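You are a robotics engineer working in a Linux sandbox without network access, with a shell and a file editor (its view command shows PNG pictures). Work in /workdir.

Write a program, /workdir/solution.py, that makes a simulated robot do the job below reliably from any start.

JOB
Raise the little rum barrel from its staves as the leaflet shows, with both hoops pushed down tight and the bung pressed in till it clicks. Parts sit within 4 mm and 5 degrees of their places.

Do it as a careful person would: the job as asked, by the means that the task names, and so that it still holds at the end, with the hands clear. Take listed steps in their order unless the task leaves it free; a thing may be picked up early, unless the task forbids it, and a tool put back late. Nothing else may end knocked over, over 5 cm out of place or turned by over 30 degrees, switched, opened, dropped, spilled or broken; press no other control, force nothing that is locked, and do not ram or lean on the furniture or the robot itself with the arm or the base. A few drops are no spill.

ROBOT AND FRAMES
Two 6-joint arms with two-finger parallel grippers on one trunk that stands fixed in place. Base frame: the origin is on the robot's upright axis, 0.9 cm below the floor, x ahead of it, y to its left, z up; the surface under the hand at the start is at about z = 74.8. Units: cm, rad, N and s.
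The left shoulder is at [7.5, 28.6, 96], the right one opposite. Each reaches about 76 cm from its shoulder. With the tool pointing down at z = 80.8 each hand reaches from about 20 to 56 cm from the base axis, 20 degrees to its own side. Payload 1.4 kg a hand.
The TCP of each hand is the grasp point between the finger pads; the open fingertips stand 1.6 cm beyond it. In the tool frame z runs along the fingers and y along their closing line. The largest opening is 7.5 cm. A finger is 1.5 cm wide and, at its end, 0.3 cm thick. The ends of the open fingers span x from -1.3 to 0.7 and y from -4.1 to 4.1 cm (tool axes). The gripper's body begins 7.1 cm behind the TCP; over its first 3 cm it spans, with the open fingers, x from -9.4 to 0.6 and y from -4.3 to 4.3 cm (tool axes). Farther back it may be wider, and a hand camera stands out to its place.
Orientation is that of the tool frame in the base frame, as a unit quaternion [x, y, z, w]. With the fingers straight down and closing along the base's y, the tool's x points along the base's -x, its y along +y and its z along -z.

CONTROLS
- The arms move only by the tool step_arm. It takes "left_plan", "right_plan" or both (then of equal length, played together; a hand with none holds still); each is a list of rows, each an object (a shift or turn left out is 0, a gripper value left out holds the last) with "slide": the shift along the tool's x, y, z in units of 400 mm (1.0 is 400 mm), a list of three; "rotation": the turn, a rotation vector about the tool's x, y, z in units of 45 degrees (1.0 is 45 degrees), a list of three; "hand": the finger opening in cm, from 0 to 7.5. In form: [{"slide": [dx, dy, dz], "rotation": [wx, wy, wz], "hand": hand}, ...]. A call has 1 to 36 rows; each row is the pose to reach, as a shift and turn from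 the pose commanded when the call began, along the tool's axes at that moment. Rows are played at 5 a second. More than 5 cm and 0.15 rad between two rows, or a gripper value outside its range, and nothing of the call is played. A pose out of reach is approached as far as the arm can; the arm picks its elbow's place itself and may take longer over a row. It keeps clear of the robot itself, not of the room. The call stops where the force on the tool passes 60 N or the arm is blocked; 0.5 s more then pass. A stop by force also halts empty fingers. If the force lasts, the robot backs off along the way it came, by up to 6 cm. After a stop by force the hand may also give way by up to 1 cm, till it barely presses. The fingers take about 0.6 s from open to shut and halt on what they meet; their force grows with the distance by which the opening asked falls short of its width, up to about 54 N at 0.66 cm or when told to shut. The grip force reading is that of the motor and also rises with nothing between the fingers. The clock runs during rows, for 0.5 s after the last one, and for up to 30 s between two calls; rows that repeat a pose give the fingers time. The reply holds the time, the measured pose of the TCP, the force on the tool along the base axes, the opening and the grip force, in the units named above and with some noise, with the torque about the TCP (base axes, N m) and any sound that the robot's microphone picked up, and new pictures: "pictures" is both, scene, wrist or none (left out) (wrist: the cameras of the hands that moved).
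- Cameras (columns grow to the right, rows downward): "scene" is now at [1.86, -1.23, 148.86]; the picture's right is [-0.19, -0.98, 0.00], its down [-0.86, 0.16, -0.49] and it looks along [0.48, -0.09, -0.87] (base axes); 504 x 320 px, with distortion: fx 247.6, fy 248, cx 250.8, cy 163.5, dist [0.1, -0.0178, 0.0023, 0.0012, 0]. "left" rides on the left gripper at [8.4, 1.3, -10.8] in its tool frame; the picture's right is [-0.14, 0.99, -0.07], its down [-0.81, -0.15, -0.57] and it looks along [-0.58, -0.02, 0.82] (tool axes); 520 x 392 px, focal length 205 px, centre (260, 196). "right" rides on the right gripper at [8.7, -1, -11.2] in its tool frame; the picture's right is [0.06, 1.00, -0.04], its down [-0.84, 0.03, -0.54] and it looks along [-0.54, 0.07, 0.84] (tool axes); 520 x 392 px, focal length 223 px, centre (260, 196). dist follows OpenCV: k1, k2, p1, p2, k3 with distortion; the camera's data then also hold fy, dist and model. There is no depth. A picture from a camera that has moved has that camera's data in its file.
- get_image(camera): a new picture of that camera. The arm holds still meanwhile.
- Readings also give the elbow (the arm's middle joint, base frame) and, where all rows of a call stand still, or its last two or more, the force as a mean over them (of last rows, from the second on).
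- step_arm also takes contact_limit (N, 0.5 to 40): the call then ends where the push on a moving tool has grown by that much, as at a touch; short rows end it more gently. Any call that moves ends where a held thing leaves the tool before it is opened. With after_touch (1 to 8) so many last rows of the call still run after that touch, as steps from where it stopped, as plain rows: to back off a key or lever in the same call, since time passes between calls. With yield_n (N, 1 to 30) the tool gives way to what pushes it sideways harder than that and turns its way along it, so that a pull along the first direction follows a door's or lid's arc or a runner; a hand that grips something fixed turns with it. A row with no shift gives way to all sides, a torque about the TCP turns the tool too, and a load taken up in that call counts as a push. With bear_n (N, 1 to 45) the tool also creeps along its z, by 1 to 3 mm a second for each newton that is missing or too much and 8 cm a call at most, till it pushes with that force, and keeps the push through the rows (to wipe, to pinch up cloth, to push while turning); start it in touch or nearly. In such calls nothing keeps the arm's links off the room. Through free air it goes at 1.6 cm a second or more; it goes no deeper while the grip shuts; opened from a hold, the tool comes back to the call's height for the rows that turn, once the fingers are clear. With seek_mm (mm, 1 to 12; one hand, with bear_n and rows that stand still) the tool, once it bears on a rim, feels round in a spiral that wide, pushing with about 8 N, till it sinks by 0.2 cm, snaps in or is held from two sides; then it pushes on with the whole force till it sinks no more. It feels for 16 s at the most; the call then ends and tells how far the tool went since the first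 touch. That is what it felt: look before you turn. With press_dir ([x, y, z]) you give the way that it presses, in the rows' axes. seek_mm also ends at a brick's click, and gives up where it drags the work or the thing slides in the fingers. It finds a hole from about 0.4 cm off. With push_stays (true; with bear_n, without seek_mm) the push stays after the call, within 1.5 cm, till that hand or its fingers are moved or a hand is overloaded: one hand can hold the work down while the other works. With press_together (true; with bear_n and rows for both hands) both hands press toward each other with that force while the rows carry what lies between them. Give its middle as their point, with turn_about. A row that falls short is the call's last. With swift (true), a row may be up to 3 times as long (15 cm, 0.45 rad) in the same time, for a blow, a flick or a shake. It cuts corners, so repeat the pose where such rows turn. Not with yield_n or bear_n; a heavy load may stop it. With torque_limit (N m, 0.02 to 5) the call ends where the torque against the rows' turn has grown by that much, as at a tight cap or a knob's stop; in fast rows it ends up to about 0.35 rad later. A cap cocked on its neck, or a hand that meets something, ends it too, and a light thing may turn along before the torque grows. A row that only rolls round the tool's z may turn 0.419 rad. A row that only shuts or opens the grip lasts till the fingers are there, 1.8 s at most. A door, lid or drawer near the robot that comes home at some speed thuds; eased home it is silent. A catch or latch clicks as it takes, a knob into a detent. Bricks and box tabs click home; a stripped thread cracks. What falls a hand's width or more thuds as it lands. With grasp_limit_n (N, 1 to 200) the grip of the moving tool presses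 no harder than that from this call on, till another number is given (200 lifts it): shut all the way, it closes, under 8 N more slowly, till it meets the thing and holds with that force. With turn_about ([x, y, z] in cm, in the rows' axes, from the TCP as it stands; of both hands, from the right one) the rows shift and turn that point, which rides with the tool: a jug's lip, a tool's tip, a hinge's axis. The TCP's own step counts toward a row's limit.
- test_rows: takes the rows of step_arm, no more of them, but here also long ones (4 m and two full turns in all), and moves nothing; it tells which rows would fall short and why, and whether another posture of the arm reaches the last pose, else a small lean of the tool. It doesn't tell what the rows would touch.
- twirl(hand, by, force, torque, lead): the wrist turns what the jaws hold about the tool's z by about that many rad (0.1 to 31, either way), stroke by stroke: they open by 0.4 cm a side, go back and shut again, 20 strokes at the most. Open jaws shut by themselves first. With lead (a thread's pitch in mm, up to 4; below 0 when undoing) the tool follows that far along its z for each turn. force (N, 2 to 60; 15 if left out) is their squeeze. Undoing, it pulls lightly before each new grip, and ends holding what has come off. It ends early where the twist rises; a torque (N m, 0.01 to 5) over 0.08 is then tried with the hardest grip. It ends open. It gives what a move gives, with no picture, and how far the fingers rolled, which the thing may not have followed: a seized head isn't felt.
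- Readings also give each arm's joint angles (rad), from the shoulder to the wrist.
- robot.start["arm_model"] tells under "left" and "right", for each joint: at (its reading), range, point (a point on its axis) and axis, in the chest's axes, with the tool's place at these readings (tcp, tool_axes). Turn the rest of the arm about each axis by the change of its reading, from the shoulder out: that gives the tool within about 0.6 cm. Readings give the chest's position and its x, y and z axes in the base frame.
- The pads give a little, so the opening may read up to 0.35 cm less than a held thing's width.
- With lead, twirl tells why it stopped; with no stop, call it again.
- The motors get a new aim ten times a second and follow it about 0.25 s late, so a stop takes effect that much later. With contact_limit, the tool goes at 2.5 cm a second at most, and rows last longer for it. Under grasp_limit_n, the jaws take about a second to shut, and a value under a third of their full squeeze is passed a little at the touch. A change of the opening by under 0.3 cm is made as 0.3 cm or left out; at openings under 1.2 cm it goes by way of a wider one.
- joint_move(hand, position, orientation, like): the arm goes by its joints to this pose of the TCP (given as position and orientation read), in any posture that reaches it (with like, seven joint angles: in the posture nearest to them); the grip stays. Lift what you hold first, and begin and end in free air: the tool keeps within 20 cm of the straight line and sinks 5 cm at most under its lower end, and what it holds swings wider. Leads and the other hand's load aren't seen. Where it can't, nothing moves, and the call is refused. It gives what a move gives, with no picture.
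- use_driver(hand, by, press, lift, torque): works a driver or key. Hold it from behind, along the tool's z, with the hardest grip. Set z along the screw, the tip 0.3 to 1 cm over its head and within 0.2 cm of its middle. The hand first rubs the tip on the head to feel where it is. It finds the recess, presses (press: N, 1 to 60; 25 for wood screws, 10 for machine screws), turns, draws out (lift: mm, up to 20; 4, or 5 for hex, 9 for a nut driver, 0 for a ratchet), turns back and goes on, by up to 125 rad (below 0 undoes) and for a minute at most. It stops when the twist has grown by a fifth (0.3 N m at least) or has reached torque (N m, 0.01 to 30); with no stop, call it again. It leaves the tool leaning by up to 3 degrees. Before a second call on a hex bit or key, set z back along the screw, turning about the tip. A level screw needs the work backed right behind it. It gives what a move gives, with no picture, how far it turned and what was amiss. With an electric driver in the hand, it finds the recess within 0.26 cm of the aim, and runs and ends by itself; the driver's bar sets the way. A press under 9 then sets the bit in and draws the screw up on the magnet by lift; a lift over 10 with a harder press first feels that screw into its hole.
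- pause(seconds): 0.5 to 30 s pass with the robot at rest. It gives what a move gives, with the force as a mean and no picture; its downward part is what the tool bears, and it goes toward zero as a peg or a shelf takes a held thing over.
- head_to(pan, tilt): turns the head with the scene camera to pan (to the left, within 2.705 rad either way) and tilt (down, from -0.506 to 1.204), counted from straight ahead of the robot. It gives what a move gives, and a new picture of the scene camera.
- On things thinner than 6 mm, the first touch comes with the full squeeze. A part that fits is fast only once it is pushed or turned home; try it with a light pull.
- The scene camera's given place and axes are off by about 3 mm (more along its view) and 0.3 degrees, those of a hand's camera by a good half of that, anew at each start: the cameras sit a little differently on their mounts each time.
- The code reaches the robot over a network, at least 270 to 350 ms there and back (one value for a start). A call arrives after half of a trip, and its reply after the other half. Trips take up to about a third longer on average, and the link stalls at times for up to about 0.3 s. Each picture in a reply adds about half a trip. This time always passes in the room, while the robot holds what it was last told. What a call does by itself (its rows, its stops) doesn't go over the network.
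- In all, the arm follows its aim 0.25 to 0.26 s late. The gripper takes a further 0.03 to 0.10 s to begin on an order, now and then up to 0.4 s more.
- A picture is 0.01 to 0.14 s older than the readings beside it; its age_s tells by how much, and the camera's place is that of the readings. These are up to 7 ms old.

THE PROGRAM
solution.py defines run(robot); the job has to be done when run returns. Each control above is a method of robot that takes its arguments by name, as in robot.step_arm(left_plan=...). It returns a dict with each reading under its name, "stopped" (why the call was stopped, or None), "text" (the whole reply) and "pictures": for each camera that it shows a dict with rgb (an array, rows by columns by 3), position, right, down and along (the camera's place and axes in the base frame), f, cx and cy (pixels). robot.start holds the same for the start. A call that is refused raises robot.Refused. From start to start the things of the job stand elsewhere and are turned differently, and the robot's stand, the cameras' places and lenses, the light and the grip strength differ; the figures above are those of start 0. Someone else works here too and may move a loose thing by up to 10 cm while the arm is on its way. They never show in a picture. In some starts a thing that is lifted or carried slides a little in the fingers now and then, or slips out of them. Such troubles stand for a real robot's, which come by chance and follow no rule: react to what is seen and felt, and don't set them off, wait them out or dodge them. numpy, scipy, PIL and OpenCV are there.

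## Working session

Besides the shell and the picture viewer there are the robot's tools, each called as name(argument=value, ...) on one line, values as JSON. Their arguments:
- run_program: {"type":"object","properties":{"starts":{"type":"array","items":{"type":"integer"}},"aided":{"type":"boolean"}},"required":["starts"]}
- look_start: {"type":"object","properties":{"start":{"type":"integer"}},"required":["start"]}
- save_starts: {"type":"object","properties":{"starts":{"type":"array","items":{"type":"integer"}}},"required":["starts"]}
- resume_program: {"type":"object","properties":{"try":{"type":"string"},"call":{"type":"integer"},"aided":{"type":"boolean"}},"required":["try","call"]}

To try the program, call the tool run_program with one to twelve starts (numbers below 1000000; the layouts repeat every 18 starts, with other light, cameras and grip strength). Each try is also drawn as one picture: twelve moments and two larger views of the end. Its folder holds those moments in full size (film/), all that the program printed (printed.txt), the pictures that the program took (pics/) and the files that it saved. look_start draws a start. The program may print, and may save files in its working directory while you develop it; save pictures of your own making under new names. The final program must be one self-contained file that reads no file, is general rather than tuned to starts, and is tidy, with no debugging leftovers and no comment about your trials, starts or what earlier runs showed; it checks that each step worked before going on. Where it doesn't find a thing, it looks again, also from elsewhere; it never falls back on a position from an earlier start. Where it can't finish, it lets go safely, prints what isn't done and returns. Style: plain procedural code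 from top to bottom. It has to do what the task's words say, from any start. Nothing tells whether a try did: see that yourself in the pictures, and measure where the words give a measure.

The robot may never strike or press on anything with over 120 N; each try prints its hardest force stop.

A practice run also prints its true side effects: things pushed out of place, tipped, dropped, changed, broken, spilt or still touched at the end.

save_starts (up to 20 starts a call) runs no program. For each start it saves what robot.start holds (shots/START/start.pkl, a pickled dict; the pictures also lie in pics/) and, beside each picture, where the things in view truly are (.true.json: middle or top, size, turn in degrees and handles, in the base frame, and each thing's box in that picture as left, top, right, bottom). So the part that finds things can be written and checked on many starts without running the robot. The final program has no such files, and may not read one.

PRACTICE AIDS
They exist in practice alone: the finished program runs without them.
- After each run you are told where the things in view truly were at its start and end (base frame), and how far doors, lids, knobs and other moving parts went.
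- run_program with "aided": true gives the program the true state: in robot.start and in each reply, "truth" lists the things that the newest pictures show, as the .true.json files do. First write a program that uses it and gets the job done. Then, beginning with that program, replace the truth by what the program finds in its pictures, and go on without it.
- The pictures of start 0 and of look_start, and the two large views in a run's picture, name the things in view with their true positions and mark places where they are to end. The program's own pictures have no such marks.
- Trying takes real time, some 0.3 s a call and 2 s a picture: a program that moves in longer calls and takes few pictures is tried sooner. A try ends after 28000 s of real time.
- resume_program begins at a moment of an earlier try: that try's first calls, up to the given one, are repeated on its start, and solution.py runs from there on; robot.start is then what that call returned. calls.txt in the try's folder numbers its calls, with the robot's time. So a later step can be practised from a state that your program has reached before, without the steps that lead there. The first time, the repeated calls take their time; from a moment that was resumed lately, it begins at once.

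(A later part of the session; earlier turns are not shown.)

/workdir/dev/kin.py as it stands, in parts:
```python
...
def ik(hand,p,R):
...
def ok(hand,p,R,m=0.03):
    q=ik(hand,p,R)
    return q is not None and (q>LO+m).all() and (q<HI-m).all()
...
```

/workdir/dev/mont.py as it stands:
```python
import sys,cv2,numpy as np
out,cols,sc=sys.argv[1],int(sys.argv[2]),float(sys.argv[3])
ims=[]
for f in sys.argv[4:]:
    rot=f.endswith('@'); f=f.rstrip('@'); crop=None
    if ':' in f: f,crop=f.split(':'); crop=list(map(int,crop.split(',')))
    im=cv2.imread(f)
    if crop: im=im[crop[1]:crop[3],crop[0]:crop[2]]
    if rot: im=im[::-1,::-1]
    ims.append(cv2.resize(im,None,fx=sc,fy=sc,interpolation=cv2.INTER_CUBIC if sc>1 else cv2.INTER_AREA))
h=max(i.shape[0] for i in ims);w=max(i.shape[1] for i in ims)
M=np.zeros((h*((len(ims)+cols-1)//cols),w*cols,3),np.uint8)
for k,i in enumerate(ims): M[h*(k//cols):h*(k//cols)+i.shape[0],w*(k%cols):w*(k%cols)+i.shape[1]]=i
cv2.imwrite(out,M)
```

View /workdir/pics/m.png

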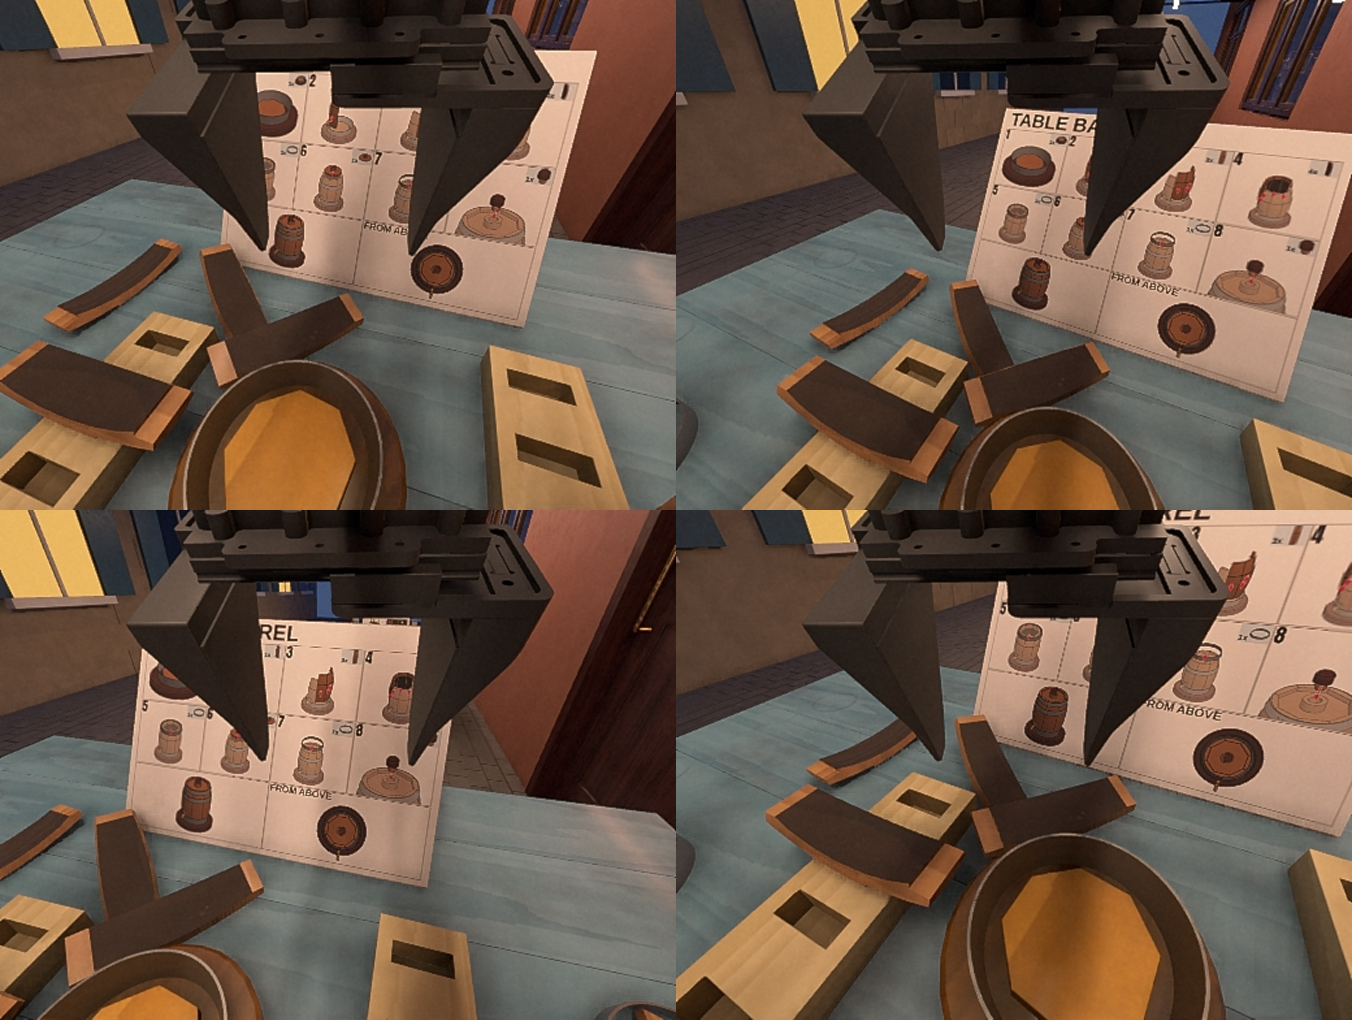

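```bash
cd /workdir; cat > solution.py <<'E'
import numpy as np, time, os, sys, pickle
sys.path.insert(0,'/workdir/dev')
from kin import *
def run(robot):
    ct=np.array([8.7,-1,-11.2]); al=np.array([-0.54,0.07,0.84]); dn=np.array([-0.84,0.03,-0.54])
    c=np.array([79.5,-17.5,88.1]); a=np.radians(-11)
    f=np.array([np.cos(a),np.sin(a),0]); l=np.array([-f[1],f[0],0]); up=f*0.55+np.array([0,0,.835]); n=-f*0.835+np.array([0,0,.55])
    rng=np.random.default_rng(0)
    for u,v in [(14,7),(4,7),(-5,7),(-14,7),(-14,-1),(-5,-1),(4,-1),(14,-1),(9,-9),(-9,-9)]:
        tg=c+l*u+up*v
        best=None
        for k in range(6000):
            R=(Ro.from_euler('z',rng.uniform(-1,1))*Ro.from_euler('y',-rng.uniform(0,1.7))*Ro.from_quat([0,1,0,0])*Ro.from_euler('z',rng.uniform(-2,2))).as_matrix()
            d=rng.uniform(12,30); ray=R@(al-0.3*dn); ray/=np.linalg.norm(ray)
            cam=tg-ray*d; p=cam-R@ct
            if min((p+R@x-c)@n for x in ([0,4,2],[0,-4,2],[-9,4,-7],[-9,-4,-7]))<5.5 or p[2]<88 or cam[2]<92: continue
            if not ok('right',p,R,0.1) or ik('right',p,R)[2]<0.6: continue
            sc=(-ray@n)/d
            if best is None or sc>best[0]: best=(sc,p,R,d)
        sc,p,R,d=best
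        print(u,v,sc,p,d)
        try:
            r=robot.joint_move(hand='right',position=p.tolist(),orientation=Ro.from_matrix(R).as_quat().tolist())
        except robot.Refused as e:
            print('ref',e); continue
        r=robot.get_image(camera='right')
E
```

```text
(no output)
```

run_program(starts=[0])

```text
start 0: the program ran to its end; ended at 22 s after 20 calls; force stops 0; side effects: none; picture: runs/005_start0/film.png
truly, at the start (base frame, cm): barrel foot middle [49.0, -12.4, 77.5], turned -20.0 degrees; tap stave middle [33.8, 2.0, 76.5], turned -154.0 degrees; oak stave middle [66.1, -0.8, 76.5], turned -51.0 degrees; oak stave middle [51.5, 4.9, 79.3], turned -10.0 degrees; oak stave middle [67.4, 15.6, 76.0], turned -107.0 degrees; oak stave middle [29.1, -19.0, 76.0], turned -52.0 degrees; oak stave middle [44.9, -30.8, 84.0], turned -103.0 degrees; oak stave middle [46.4, -49.6, 76.8], turned 63.0 degrees; oak stave middle [61.0, -9.5, 76.3], turned -142.0 degrees; wide hoop middle [42.7, 26.5, 75.7], turned -96.0 degrees; small hoop middle [49.0, -51.5, 75.6], turned 148.0 degrees; barrel head middle [32.7, -9.1, 76.0], turned -89.0 degrees; barrel bung middle [26.5, -44.4, 76.3], turned 42.0 degrees; bung block middle [30.2, -34.6, 75.9], turned -143.0 degrees; stave block middle [48.5, -31.5, 76.5], turned -102.0 degrees; stave block middle [49.0, 4.5, 76.5], turned -100.0 degrees
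truly, at the end (base frame, cm): barrel foot middle [49.0, -12.4, 77.5], turned -20.0 degrees; tap stave middle [33.8, 2.0, 76.5], turned -154.0 degrees; oak stave middle [66.1, -0.8, 76.5], turned -51.0 degrees; oak stave middle [51.5, 4.9, 79.3], turned -10.0 degrees; oak stave middle [67.4, 15.6, 76.0], turned -107.0 degrees; oak stave middle [29.1, -19.0, 76.0], turned -52.0 degrees; oak stave middle [44.9, -30.8, 84.0], turned -103.0 degrees; oak stave middle [46.4, -49.6, 76.8], turned 63.0 degrees; oak stave middle [61.0, -9.5, 76.3], turned -142.0 degrees; wide hoop middle [42.7, 26.5, 75.7], turned -96.0 degrees; small hoop middle [49.0, -51.5, 75.6], turned 148.0 degrees; barrel head middle [32.7, -9.1, 76.0], turned -89.0 degrees; leaflet middle [79.5, -17.5, 88.1], turned -101.0 degrees; stave block middle [48.5, -31.5, 76.5], turned -102.0 degrees; stave block middle [49.0, 4.5, 76.5], turned -100.0 degrees; bung block middle [30.2, -34.6, 75.9], turned -143.0 degrees
14 7 0.042654719080473115 [76.65123047 -8.64984702 97.60450531] 22.656421663833438
4 7 0.044393956035413455 [ 74.82187434 -16.8799675   97.04611504] 21.77380126601986
-5 7 0.04665395151235027 [ 75.76537514 -23.95840419  98.29562997] 19.10468732855179
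-14 7 0.04831841965941593 [ 73.92797608 -34.83273497  98.95894496] 20.2825882396208
-14 -1 0.04839857722959681 [ 71.39549651 -25.28214916  92.16714131] 20.583418519770376
-5 -1 0.04850195130983179 [ 70.50576971 -24.39766337  90.97266459] 20.02896482333556
4 -1 0.047098882059023045 [ 72.2635146  -15.06341598  91.23716778] 19.99833368431656
14 -1 0.04552288137827519 [73.90380272 -7.76823572 92.24285395] 21.784591506775516
9 -9 0.04359851112669805 [ 69.28770658 -10.43791978  88.56495729] 22.860258083108633
-9 -9 0.04530556772358037 [ 67.70369619 -26.41696234  89.17506404] 21.822685155956684
```

```bash
cd /workdir; D=$(ls -d runs/* | tail -1); python3 dev/mont.py pics/m.png 2 1.6 $(ls $D/pics/*_right.png | tail -n 10 | head -4 | sed 's/$/@/');  python3 dev/mont.py pics/m2.png 3 1.3 $(ls $D/pics/*_right.png | tail -n 6 | sed 's/$/@/')
```

```text
(no output)
```

View /workdir/pics/m.png

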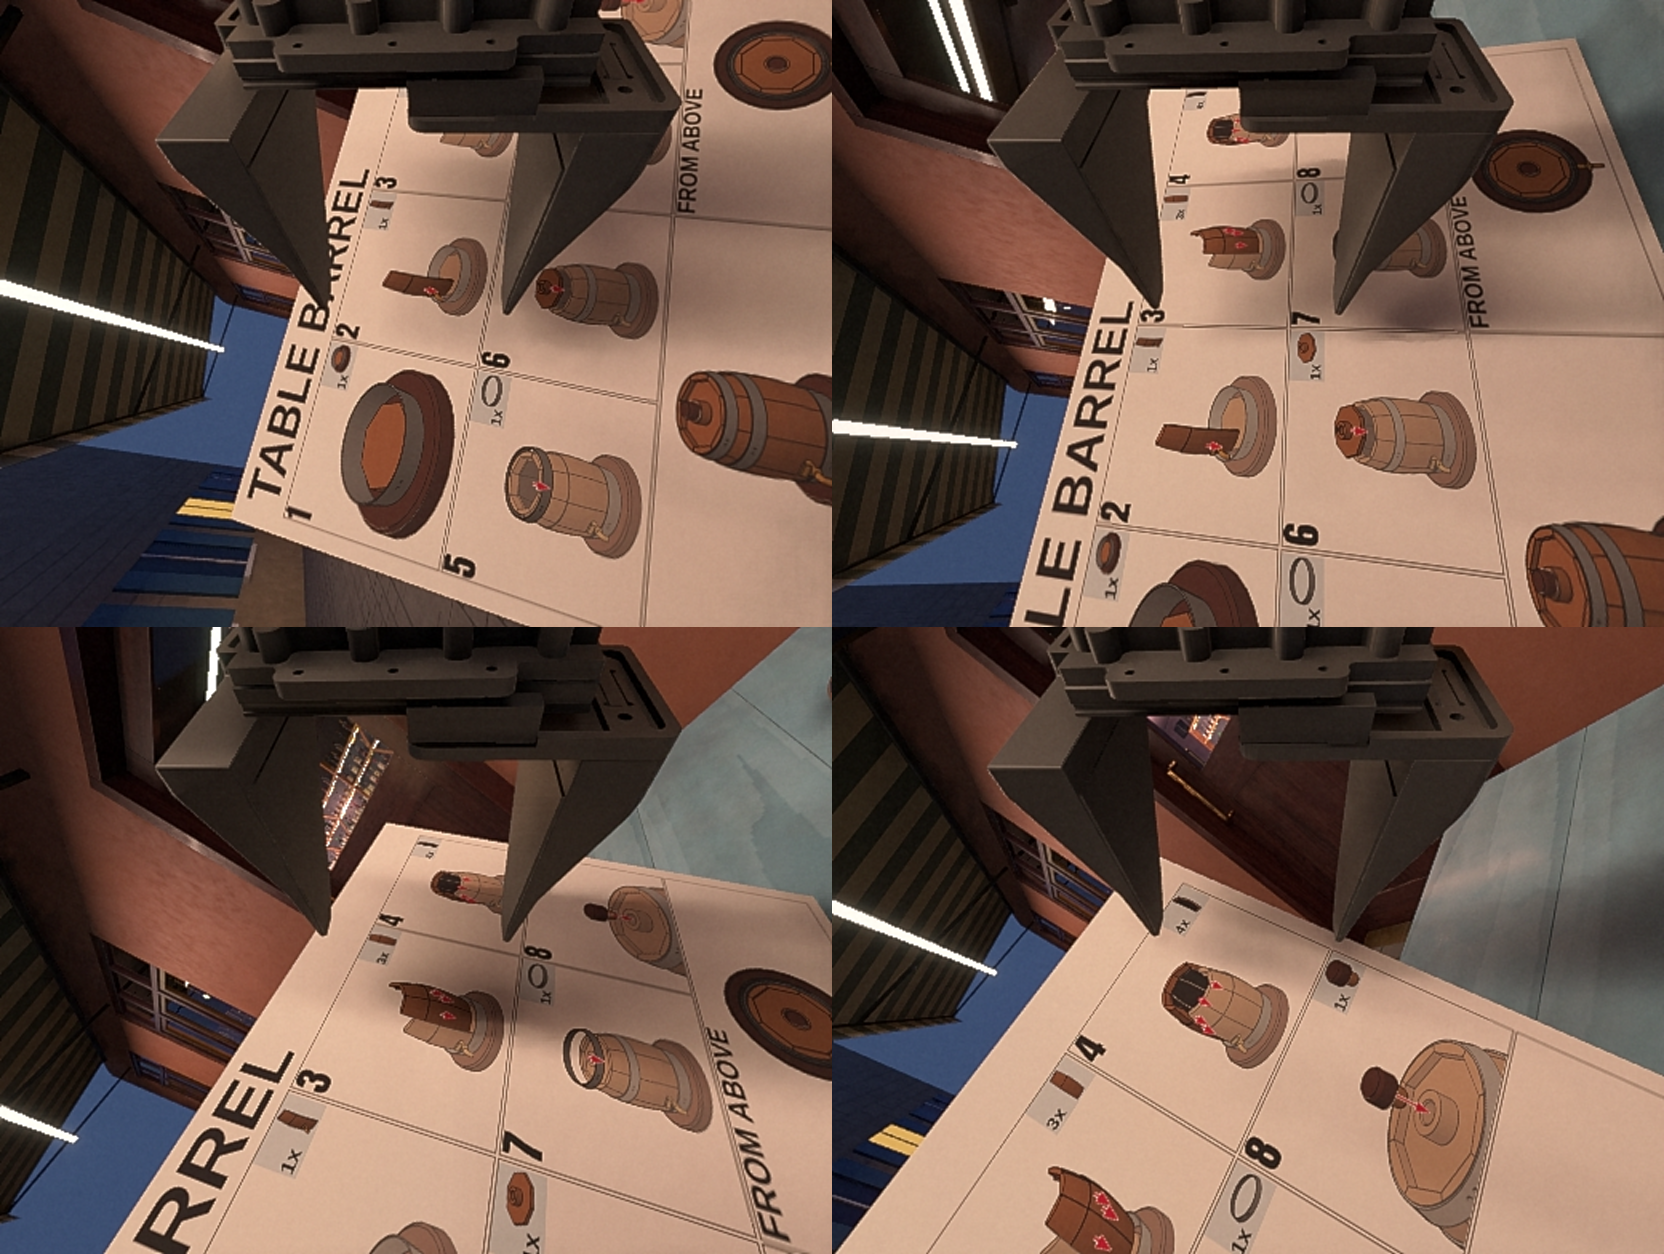

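View /workdir/pics/m2.png

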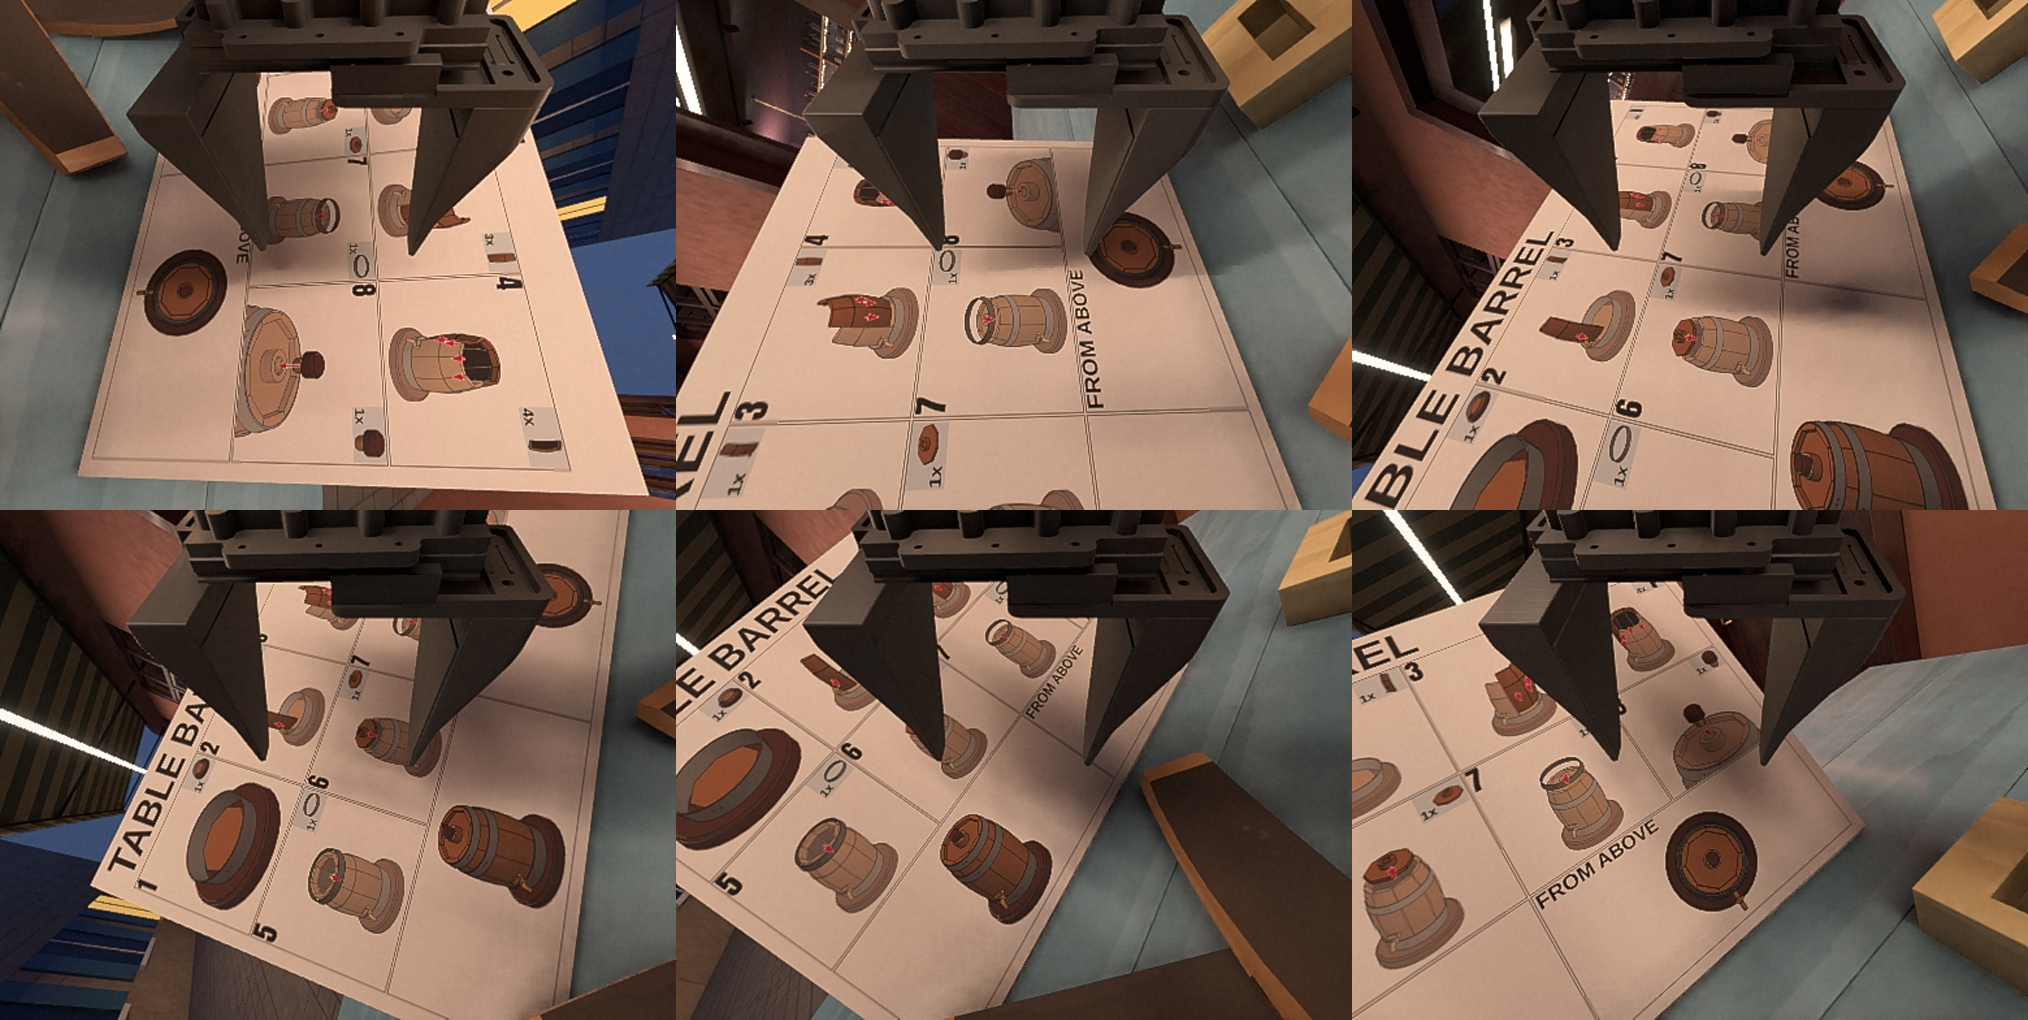

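```bash
cd /workdir; cat > dev/kin.py <<'E'
import numpy as np, cv2
from scipy.spatial.transform import Rotation as Ro
LO=np.array([-2.583,-1.536,0.035,-1.536,0.035,-2.059]);HI=np.array([3.019,2.059,3.054,1.536,3.107,2.059])
def pose(R,p):
    T=np.eye(4);T[:3,:3]=R;T[:3,3]=p;return T
def rot(v): return cv2.Rodrigues(np.array(v,float))[0]
def rvec(R): return Ro.from_matrix(R).as_rotvec()
def inv(T): return pose(T[:3,:3].T,-T[:3,:3].T@T[:3,3])
def frames(hand,q):
    s=1 if hand=='right' else -1
    a=s*q[0]; er=np.array([np.cos(a),np.sin(a),0]); et=np.array([-er[1],er[0],0]); ez=np.array([0,0,1.])
    d=lambda t: np.sin(t)*er+np.cos(t)*ez
    B=np.array([6,-30.*s,96]); S=B+2*er; E=S+26.4*d(q[1]); P=E+25.224*d(q[1]+q[2]-0.2402); phi=q[1]+q[2]+q[3]
    W=P+7.4*d(phi); lat=s*(np.pi/2-q[4]); z=np.cos(lat)*d(phi)+np.sin(lat)*et; x0=d(phi+np.pi/2); y0=np.cross(z,x0)
    x=np.cos(q[5])*x0+s*np.sin(q[5])*y0
    T=pose(np.c_[x,np.cross(z,x),z],W+4.4*x+16.63*z)
    return T,np.array([B,S,E,P,W,W]),np.array([s*ez,et,et,et,s*x0,s*z])
def fk(hand,q): return frames(hand,q)[0]
def ik(hand,T):
    p=T[:3,3];R=T[:3,:3]
    s=1 if hand=='right' else -1
    W=p-4.4*R[:,0]-16.63*R[:,2]-np.array([6,-30*s,96])
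    a=np.arctan2(W[1],W[0]); er=np.array([np.cos(a),np.sin(a),0]); et=np.array([-er[1],er[0],0])
    z=R[:,2]
    phi=np.arctan2(z@er,z[2])%(2*np.pi); lat=np.arcsin(np.clip(z@et,-1,1))
    r=W@er-2-7.4*np.sin(phi); h=W[2]-7.4*np.cos(phi)
    c=(r*r+h*h-26.4**2-25.224**2)/(2*26.4*25.224)
    if abs(c)>1: return None
    e=np.arccos(c); q2=np.arctan2(r,h)-np.arctan2(25.224*np.sin(e),26.4+25.224*c)
    q4=e+0.2402
    x0=np.cos(phi)*er-np.sin(phi)*np.array([0,0,1.]); y0=np.cross(z,x0)
    roll=np.arctan2(R[:,0]@y0,R[:,0]@x0)
    return np.array([s*a,q2,q4,phi-q2-q4,np.pi/2-s*lat,s*roll])
def ok(hand,T,m=0.03):
    q=ik(hand,T)
    return q is not None and (q>LO+m).all() and (q<HI-m).all() and q[2]>0.5
def readT(r,h): return pose(Ro.from_quat(r[h+'_orientation']).as_matrix(),r[h+'_position'])
def readq(r,h): return np.delete(r[h+'_joint angles'],2)
def camT(p):
    u,_,v=np.linalg.svd(np.c_[p['right'],p['down'],p['along']]); return pose(u@v,p['position'])
E
cat > solution.py <<'E'
import numpy as np, time, os, sys, pickle
sys.path.insert(0,'/workdir/dev')
from kin import *
def run(robot):
    rng=np.random.default_rng(1)
    log=[]; r=robot.start; Q={}
    for h in ['left','right']:
        Q[h]=np.array([-0.2,0.0,1.5,1.2,1.57,0])
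        T=fk(h,Q[h]); r=robot.joint_move(hand=h,position=T[:3,3].tolist(),orientation=Ro.from_matrix(T[:3,:3]).as_quat().tolist())
    def go(h,q,pic=True,hold=1):
        T0=fk(h,Q[h]); n=1
        while True:
            Ts=[fk(h,Q[h]+(q-Q[h])*k/n) for k in range(n+1)]
            if all(np.linalg.norm((inv(a)@b)[:3,3])<4 and np.linalg.norm(rvec((inv(a)@b)[:3,:3]))<0.14 for a,b in zip(Ts,Ts[1:])): break
            n+=1
        rows=[dict(slide=((inv(T0)@T)[:3,3]/40).tolist(),rotation=(rvec((inv(T0)@T)[:3,:3])/(np.pi/4)).tolist()) for T in Ts[1:]+[Ts[-1]]*hold]
        t=time.time()
        r=robot.step_arm(**{h+'_plan':rows},pictures='wrist' if pic else 'none')
        log.append(dict(h=h,q=q.copy(),q0=Q[h],r=r,t=time.time()-t,n=len(rows))); Q[h]=q.copy()
        if r['stopped']: print(r['text'])
    for h in ['left','right']:
        C=inv(readT(robot.start,h))@camT(robot.start['pictures'][h]); home=Q[h].copy()
        k=0
        while k<45:
            q=rng.uniform([0,-0.3,0.6,0,0.7,-1.9],[1.2,1.2,2.2,1.45,2.4,1.9]); T=fk(h,q); c=T@C
            if np.abs(q-Q[h]).sum()>3.5: continue
            if c[2,2]>-0.6 or not 85<T[2,3]<103: continue
            if min(min((fk(h,Q[h]+(q-Q[h])*u)@np.array(x))[2] for x in ([0,4,2,1],[0,-4,2,1],[-9,4,-7,1],[-9,-4,-7,1],[11,0,-10,1])) for u in np.linspace(0,1,8))<83: continue
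            g=c[:3,3]+c[:3,2]*(75-c[2,3])/c[2,2]
            if not(28<g[0]<62 and abs(g[1])<25) or T[1,3]*(1 if h=='left' else -1)<-12 or T[0,3]<25: continue
            go(h,q); k+=1
        go(h,home)
        q=np.array([0.5,0.5,1.3,1.1,1.57,0.5]); go(h,q)
        if h=='right':
            for d in [1]*8+[-1]*14+[1]*10:
                q=q+d*0.005; go(h,q,hold=0)
        go(h,home)
    pickle.dump((robot.start,log),open('log.pkl','wb'))
    print(log[-1]['r']['text'],log[-1]['r'].keys())
E
```

```text
(no output)
```

run_program(starts=[15,7], aided=true)

```text
start 15: the program ran to its end; ended at 307 s after 130 calls; force stops 0; side effects: none; picture: runs/006_start15/film.png
truly, at the start (base frame, cm): barrel foot middle [41.9, -1.6, 77.1], turned -103.0 degrees; tap stave middle [26.6, 26.9, 76.1], turned 136.0 degrees; oak stave middle [58.6, 0.5, 75.7], turned 178.0 degrees; oak stave middle [24.4, 10.5, 75.7], turned 77.0 degrees; oak stave middle [52.4, 25.6, 75.7], turned 76.0 degrees; oak stave middle [48.6, -28.1, 75.7], turned -57.0 degrees; oak stave middle [28.5, -41.9, 75.7], turned 41.0 degrees; oak stave middle [28.8, -12.8, 75.7], turned -95.0 degrees; oak stave middle [59.1, -29.3, 76.5], turned -152.0 degrees; wide hoop middle [47.8, -40.3, 75.4], turned -76.0 degrees; small hoop middle [42.5, 43.4, 75.3], turned 172.0 degrees; barrel head middle [27.3, -2.0, 75.7], turned -84.0 degrees; barrel bung middle [21.9, -15.8, 75.9], turned -93.0 degrees; bung block middle [35.4, -35.9, 75.6], turned -67.0 degrees; stave block middle [41.5, 20.3, 76.1], turned -111.0 degrees; stave block middle [45.1, -19.2, 76.1], turned -45.0 degrees
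truly, at the end (base frame, cm): barrel foot middle [41.9, -1.6, 77.1], turned -103.0 degrees; tap stave middle [26.6, 26.9, 76.1], turned 136.0 degrees; oak stave middle [58.6, 0.5, 75.7], turned 178.0 degrees; oak stave middle [24.4, 10.5, 75.7], turned 77.0 degrees; oak stave middle [52.4, 25.6, 75.7], turned 76.0 degrees; oak stave middle [48.6, -28.1, 75.7], turned -57.0 degrees; oak stave middle [28.5, -41.9, 75.7], turned 41.0 degrees; oak stave middle [28.8, -12.8, 75.7], turned -95.0 degrees; oak stave middle [59.1, -29.3, 76.5], turned -152.0 degrees; wide hoop middle [47.8, -40.3, 75.4], turned -76.0 degrees; small hoop middle [42.5, 43.4, 75.3], turned 172.0 degrees; barrel head middle [27.3, -2.0, 75.7], turned -84.0 degrees; barrel bung middle [21.9, -15.8, 75.9], turned -93.0 degrees; bung block middle [35.4, -35.9, 75.6], turned -67.0 degrees; stave block middle [41.5, 20.3, 76.1], turned -111.0 degrees; stave block middle [45.1, -19.2, 76.1], turned -45.0 degrees
clock: 306.8
left_position: [38.05, 36.46, 106.43]
left_orientation: [-0.097, 0.971, 0.023, 0.219]
left_wrist_force: [1.8, -1.0, 1.5]
left_ft_torque: [0.05, -0.01, 0.0]
left_opening: 7.5
left_grasp_force: 0.1
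left_joint angles: [-0.197, 0.01, 0.0, 1.492, 1.194, 1.573, 0.0]
left_elbow: [8.2, 30.38, 122.4]
right_position: [38.14, -36.36, 106.53]
right_orientation: [0.1, 0.97, -0.024, 0.219]
right_wrist_force: [2.4, 0.9, 0.5]
right_ft_torque: [0.0, -0.08, -0.05]
right_opening: 7.5
right_grasp_force: 0.0
right_joint angles: [-0.194, 0.014, 0.0, 1.487, 1.196, 1.578, 0.01]
right_elbow: [8.31, -30.41, 122.38]
right joints allow a turn about the tool's z of: [2.094, -2.094]
chest position: [0.0, -0.0, 95.99]
chest axes: [[1.0, 0.0, 0.0], [0.0, 1.0, 0.0], [0.0, 0.0, 1.0]]
head pan, tilt: [0.002, 1.107] dict_keys(['stopped', 'text', 'clock', 'left_position', 'left_orientation', 'left_wrist_force', 'left_ft_torque', 'left_opening', 'left_grasp_force', 'left_joint angles', 'left_elbow', 'right_position', 'right_orientation', 'right_wrist_force', 'right_ft_torque', 'right_opening', 'right_grasp_force', 'right_joint angles', 'right_elbow', "right joints allow a turn about the tool's z of", 'chest position', 'chest axes', 'head pan, tilt', 'truth', 'pictures'])

start 7: the program ran to its end; ended at 334 s after 130 calls; force stops 0; side effects: none; picture: runs/006_start7/film.png
truly, at the start (base frame, cm): barrel foot middle [50.9, -13.5, 77.0], turned -105.0 degrees; tap stave middle [39.3, 11.9, 77.3], turned -63.0 degrees; oak stave middle [67.5, 6.7, 75.7], turned 35.0 degrees; oak stave middle [31.8, -0.8, 75.7], turned -99.0 degrees; oak stave middle [61.6, 14.3, 75.7], turned 112.0 degrees; oak stave middle [65.7, -23.1, 75.7], turned 3.0 degrees; oak stave middle [35.5, -26.4, 75.7], turned 133.0 degrees; oak stave middle [63.3, -38.9, 75.7], turned 111.0 degrees; oak stave middle [26.4, -36.2, 75.7], turned 68.0 degrees; wide hoop middle [44.7, 23.3, 75.4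], turned -154.0 degrees; small hoop middle [52.8, -52.1, 75.3], turned 111.0 degrees; barrel head middle [33.6, -11.2, 75.7], turned 124.0 degrees; barrel bung middle [36.8, -40.0, 76.0], turned 110.0 degrees; stave block middle [48.1, -33.5, 76.1], turned -94.0 degrees; bung block middle [31.0, -45.2, 75.6], turned -60.0 degrees; stave block middle [50.3, 1.4, 76.1], turned -94.0 degrees
truly, at the end (base frame, cm): barrel foot middle [50.9, -13.5, 77.0], turned -105.0 degrees; tap stave middle [39.3, 11.9, 77.3], turned -63.0 degrees; oak stave middle [67.5, 6.7, 75.7], turned 35.0 degrees; oak stave middle [31.8, -0.8, 75.7], turned -99.0 degrees; oak stave middle [61.6, 14.3, 75.7], turned 112.0 degrees; oak stave middle [65.7, -23.1, 75.7], turned 3.0 degrees; oak stave middle [35.5, -26.4, 75.7], turned 133.0 degrees; oak stave middle [63.3, -38.9, 75.7], turned 111.0 degrees; oak stave middle [26.4, -36.2, 75.7], turned 68.0 degrees; wide hoop middle [44.7, 23.3, 75.4], turned -154.0 degrees; small hoop middle [52.8, -52.1, 75.3], turned 111.0 degrees; barrel head middle [33.6, -11.2, 75.7], turned 124.0 degrees; barrel bung middle [36.8, -40.0, 76.0], turned 110.0 degrees; stave block middle [48.1, -33.5, 76.1], turned -94.0 degrees; bung block middle [31.0, -45.2, 75.6], turned -60.0 degrees
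clock: 334.0
left_position: [38.16, 36.36, 106.36]
left_orientation: [-0.099, 0.97, 0.023, 0.221]
left_wrist_force: [2.3, 0.7, 1.6]
left_ft_torque: [-0.01, -0.04, 0.02]
left_opening: 7.49
left_grasp_force: 0.0
left_joint angles: [-0.194, 0.01, 0.0, 1.497, 1.185, 1.574, 0.01]
left_elbow: [8.2, 30.4, 122.41]
right_position: [38.14, -36.3, 106.55]
right_orientation: [0.099, 0.97, -0.023, 0.22]
right_wrist_force: [3.4, 0.3, 2.7]
right_ft_torque: [-0.01, -0.06, -0.02]
right_opening: 7.49
right_grasp_force: 0.0
right_joint angles: [-0.192, 0.012, 0.0, 1.487, 1.196, 1.576, 0.01]
right_elbow: [8.29, -30.4, 122.4]
right joints allow a turn about the tool's z of: [2.094, -2.094]
chest position: [0.0, -0.01, 95.99]
chest axes: [[1.0, 0.0, 0.0], [0.0, 1.0, 0.0], [0.0, 0.0, 1.0]]
head pan, tilt: [-0.225, 1.072] dict_keys(['stopped', 'text', 'clock', 'left_position', 'left_orientation', 'left_wrist_force', 'left_ft_torque', 'left_opening', 'left_grasp_force', 'left_joint angles', 'left_elbow', 'right_position', 'right_orientation', 'right_wrist_force', 'right_ft_torque', 'right_opening', 'right_grasp_force', 'right_joint angles', 'right_elbow', "right joints allow a turn about the tool's z of", 'chest position', 'chest axes', 'head pan, tilt', 'truth', 'pictures'])
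```

```bash
cd /workdir; ls -la --time-style=full-iso runs/00[67]*
```

```text
runs/006_start15:
total 80188
drwxr-xr-x 4 agent agent     4096 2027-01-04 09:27:33.495091433 +0000 .
drwxr-xr-x 8 agent agent     4096 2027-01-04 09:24:08.707081643 +0000 ..
-rw-r--r-- 1 agent agent     2586 1970-01-01 00:00:00.000000000 +0000 calls.txt
drwxr-xr-x 2 agent agent     4096 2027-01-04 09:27:33.475091432 +0000 film
-rw-r--r-- 1 agent agent  1466422 1970-01-01 00:00:00.000000000 +0000 film.png
-rw-r--r-- 1 agent agent 80601167 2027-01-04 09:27:25.231091038 +0000 log.pkl
drwxr-xr-x 2 agent agent    12288 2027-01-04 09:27:25.056839337 +0000 pics
-rw-r--r-- 1 agent agent     1267 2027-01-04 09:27:25.231091038 +0000 printed.txt
-rw-r--r-- 1 agent agent     2092 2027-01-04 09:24:08.348501709 +0000 solution.py

runs/006_start7:
total 80284
drwxr-xr-x 4 agent agent     4096 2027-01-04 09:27:48.675092159 +0000 .
drwxr-xr-x 8 agent agent     4096 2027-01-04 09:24:08.707081643 +0000 ..
-rw-r--r-- 1 agent agent     2588 1970-01-01 00:00:00.000000000 +0000 calls.txt
drwxr-xr-x 2 agent agent     4096 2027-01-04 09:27:48.627092156 +0000 film
-rw-r--r-- 1 agent agent  1569135 1970-01-01 00:00:00.000000000 +0000 film.png
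-rw-r--r-- 1 agent agent 80598008 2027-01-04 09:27:38.867091690 +0000 log.pkl
drwxr-xr-x 2 agent agent    12288 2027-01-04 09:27:38.807984347 +0000 pics
-rw-r--r-- 1 agent agent     1272 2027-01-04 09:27:38.867091690 +0000 printed.txt
-rw-r--r-- 1 agent agent     2092 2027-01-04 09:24:08.712225761 +0000 solution.py
```

```bash
cd /workdir; df -h . | tail -1; cat > dev/a1.py <<'E'
import pickle,sys; from kin import *
np.set_printoptions(precision=1,suppress=True,linewidth=150)
for s in [15,7]:
    st,log=pickle.load(open(f'/workdir/runs/006_start{s}/log.pkl','rb'))
    print(np.polyfit([l['n'] for l in log],[l['t'] for l in log],1)*100)
    for h in ['left','right']:
        L=[l for l in log if l['h']==h][:46]
        E=np.array([ik(h,readT(l['r'],h))-l['q'] for l in L])*1000; D=np.array([l['q']-l['q0'] for l in L])
        for j in range(6):
            print(h,j,'+ %.1f sd %.1f   - %.1f sd %.1f'%(E[D[:,j]>.04,j].mean(),E[D[:,j]>.04,j].std(),E[D[:,j]<-.04,j].mean(),E[D[:,j]<-.04,j].std()))
    if s==15:
      q0=log[-34]['q']
      for l in log[-34:-1]: print('%.0f'%((l['q']-q0)[0]*1000),(readq(l['r'],'right')-q0)*1000,l['r']['right_wrist_force'])
print(log[-1]['r']['truth'][0], {k:v for k,v in log[-1]['r']['pictures']['right'].items() if k!='rgb'})
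E
cd dev; python3 a1.py; cd ..; python3 dev/mont.py pics/m.png 4 0.9 $(ls runs/006_start7/pics/*_right.png | sed -n '2,13p' | sed 's/$/@/')
```

```text
/dev/vda        252G  1.7G   80G   2% /
[10. 81.]
left 0 + -5.0 sd 1.6   - 5.1 sd 2.2
left 1 + -12.2 sd 3.2   - 10.8 sd 2.7
left 2 + -8.8 sd 3.3   - 11.7 sd 4.4
left 3 + -8.7 sd 3.2   - 7.7 sd 3.4
left 4 + -8.1 sd 3.6   - 10.2 sd 2.5
left 5 + -6.9 sd 3.0   - 7.1 sd 2.5
right 0 + -3.2 sd 1.9   - 3.4 sd 1.9
right 1 + -11.3 sd 4.3   - 13.1 sd 3.8
right 2 + -8.0 sd 4.6   - 10.3 sd 8.6
right 3 + -8.5 sd 4.4   - 8.4 sd 5.1
right 4 + -7.8 sd 3.2   - 8.4 sd 2.5
right 5 + -5.8 sd 3.7   - 5.9 sd 3.1
0 [-6. -6.  6.  8. -6. -4.] [-5.8, -3.8, -2.5]
5 [-1. -6.  7.  5. -3. -3.] [0.0, -0.2, 1.4]
10 [ 3. -1.  6.  7.  3.  8.] [0.5, 0.1, -0.1]
15 [10.  6.  7. 14. 10. 11.] [-0.2, -0.4, 0.5]
20 [15. 11. 11. 15. 10. 13.] [2.5, 1.5, 2.1]
25 [22. 15. 18. 17. 20. 25.] [3.3, 1.1, 2.8]
30 [25. 17. 28. 21. 23. 25.] [1.1, -0.5, 0.7]
35 [31. 20. 30. 27. 29. 29.] [2.0, 1.1, 1.5]
40 [38. 29. 33. 31. 36. 39.] [-1.1, -0.9, 0.5]
35 [36. 29. 33. 33. 36. 39.] [-1.5, -1.1, 0.1]
30 [32. 31. 32. 33. 32. 34.] [-3.9, -1.4, -1.3]
25 [29. 31. 28. 33. 27. 32.] [-4.5, -2.2, -2.0]
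20 [24. 31. 21. 31. 23. 24.] [1.5, 1.1, -0.5]
15 [18. 31. 19. 26. 18. 20.] [-0.8, 0.6, -1.5]
10 [15. 27. 19. 22. 15. 20.] [-0.4, 1.2, -1.5]
5 [10. 24.  7. 17. 10. 10.] [-3.1, -0.8, -2.7]
0 [ 6. 20.  4. 14.  8.  8.] [-1.3, 1.6, -1.1]
-5 [-1. 10. -1.  5. -3. -3.] [4.9, 2.7, 0.9]
-10 [-6.  1. -1. -7. -6. -4.] [1.9, 2.1, 0.2]
-15 [-11.  -1. -10.  -9. -15. -13.] [3.9, 2.7, 0.3]
-20 [-15.  -3. -15.  -9. -13. -15.] [-1.0, 0.0, -1.8]
-25 [-22. -10. -19. -16. -20. -18.] [2.6, 1.5, -0.5]
-30 [-27. -13. -24. -16. -25. -27.] [-1.4, -0.7, -2.1]
-25 [-24. -13. -24. -16. -24. -27.] [0.2, -0.8, -1.2]
-20 [-22. -13. -24. -18. -22. -27.] [1.6, 0.5, 0.9]
-15 [-20. -13. -24. -14. -20. -20.] [0.9, -0.8, 0.5]
-10 [-15. -15. -22. -13. -17. -17.] [2.5, 0.9, 1.1]
-5 [-11. -13.  -8. -11. -15.  -8.] [0.4, -0.5, -0.4]
0 [ -6. -10.  -8.  -7.  -8.  -8.] [0.3, 1.1, 1.5]
5 [ 1. -6.  0. -2. -1. -1.] [-4.0, -1.9, -0.9]
10 [ 6. -1.  2.  3.  6.  3.] [1.4, 0.1, 1.5]
15 [10.  8.  2. 12. 11. 13.] [-0.4, -1.0, 0.0]
20 [15.  8. 16. 10. 17. 15.] [0.6, 0.4, 0.6]
[ 9.8 85.9]
left 0 + -3.0 sd 2.5   - 3.4 sd 2.1
left 1 + -13.9 sd 4.0   - 11.4 sd 4.5
left 2 + -6.0 sd 5.3   - 11.4 sd 8.6
left 3 + -8.7 sd 4.6   - 6.8 sd 5.9
left 4 + -8.9 sd 2.4   - 8.1 sd 3.0
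left 5 + -8.8 sd 4.0   - 8.4 sd 3.0
right 0 + -3.4 sd 2.8   - 2.9 sd 2.6
right 1 + -12.1 sd 6.4   - 12.9 sd 5.2
right 2 + -5.6 sd 5.0   - 11.8 sd 9.1
right 3 + -10.1 sd 6.5   - 5.5 sd 6.2
right 4 + -9.3 sd 2.7   - 6.8 sd 2.2
right 5 + -6.9 sd 3.6   - 6.3 sd 3.6
{'name': 'barrel foot', 'centre': [50.9, -13.5, 77.0], 'size': [15.7, 15.7, 4.9], 'yaw': -105.0, 'tilt': 0, 'foot_top_z': [74.6, 79.5]} {'position': array([ 26.2, -35.2, 113.1]), 'right': array([ 0.1,  1. , -0. ]), 'down': array([ 0.5, -0. ,  0.9]), 'along': array([ 0.9, -0.1, -0.5]), 'f': 219.0, 'cx': 260.0, 'cy': 196.0, 'age_s': 0.038}
```

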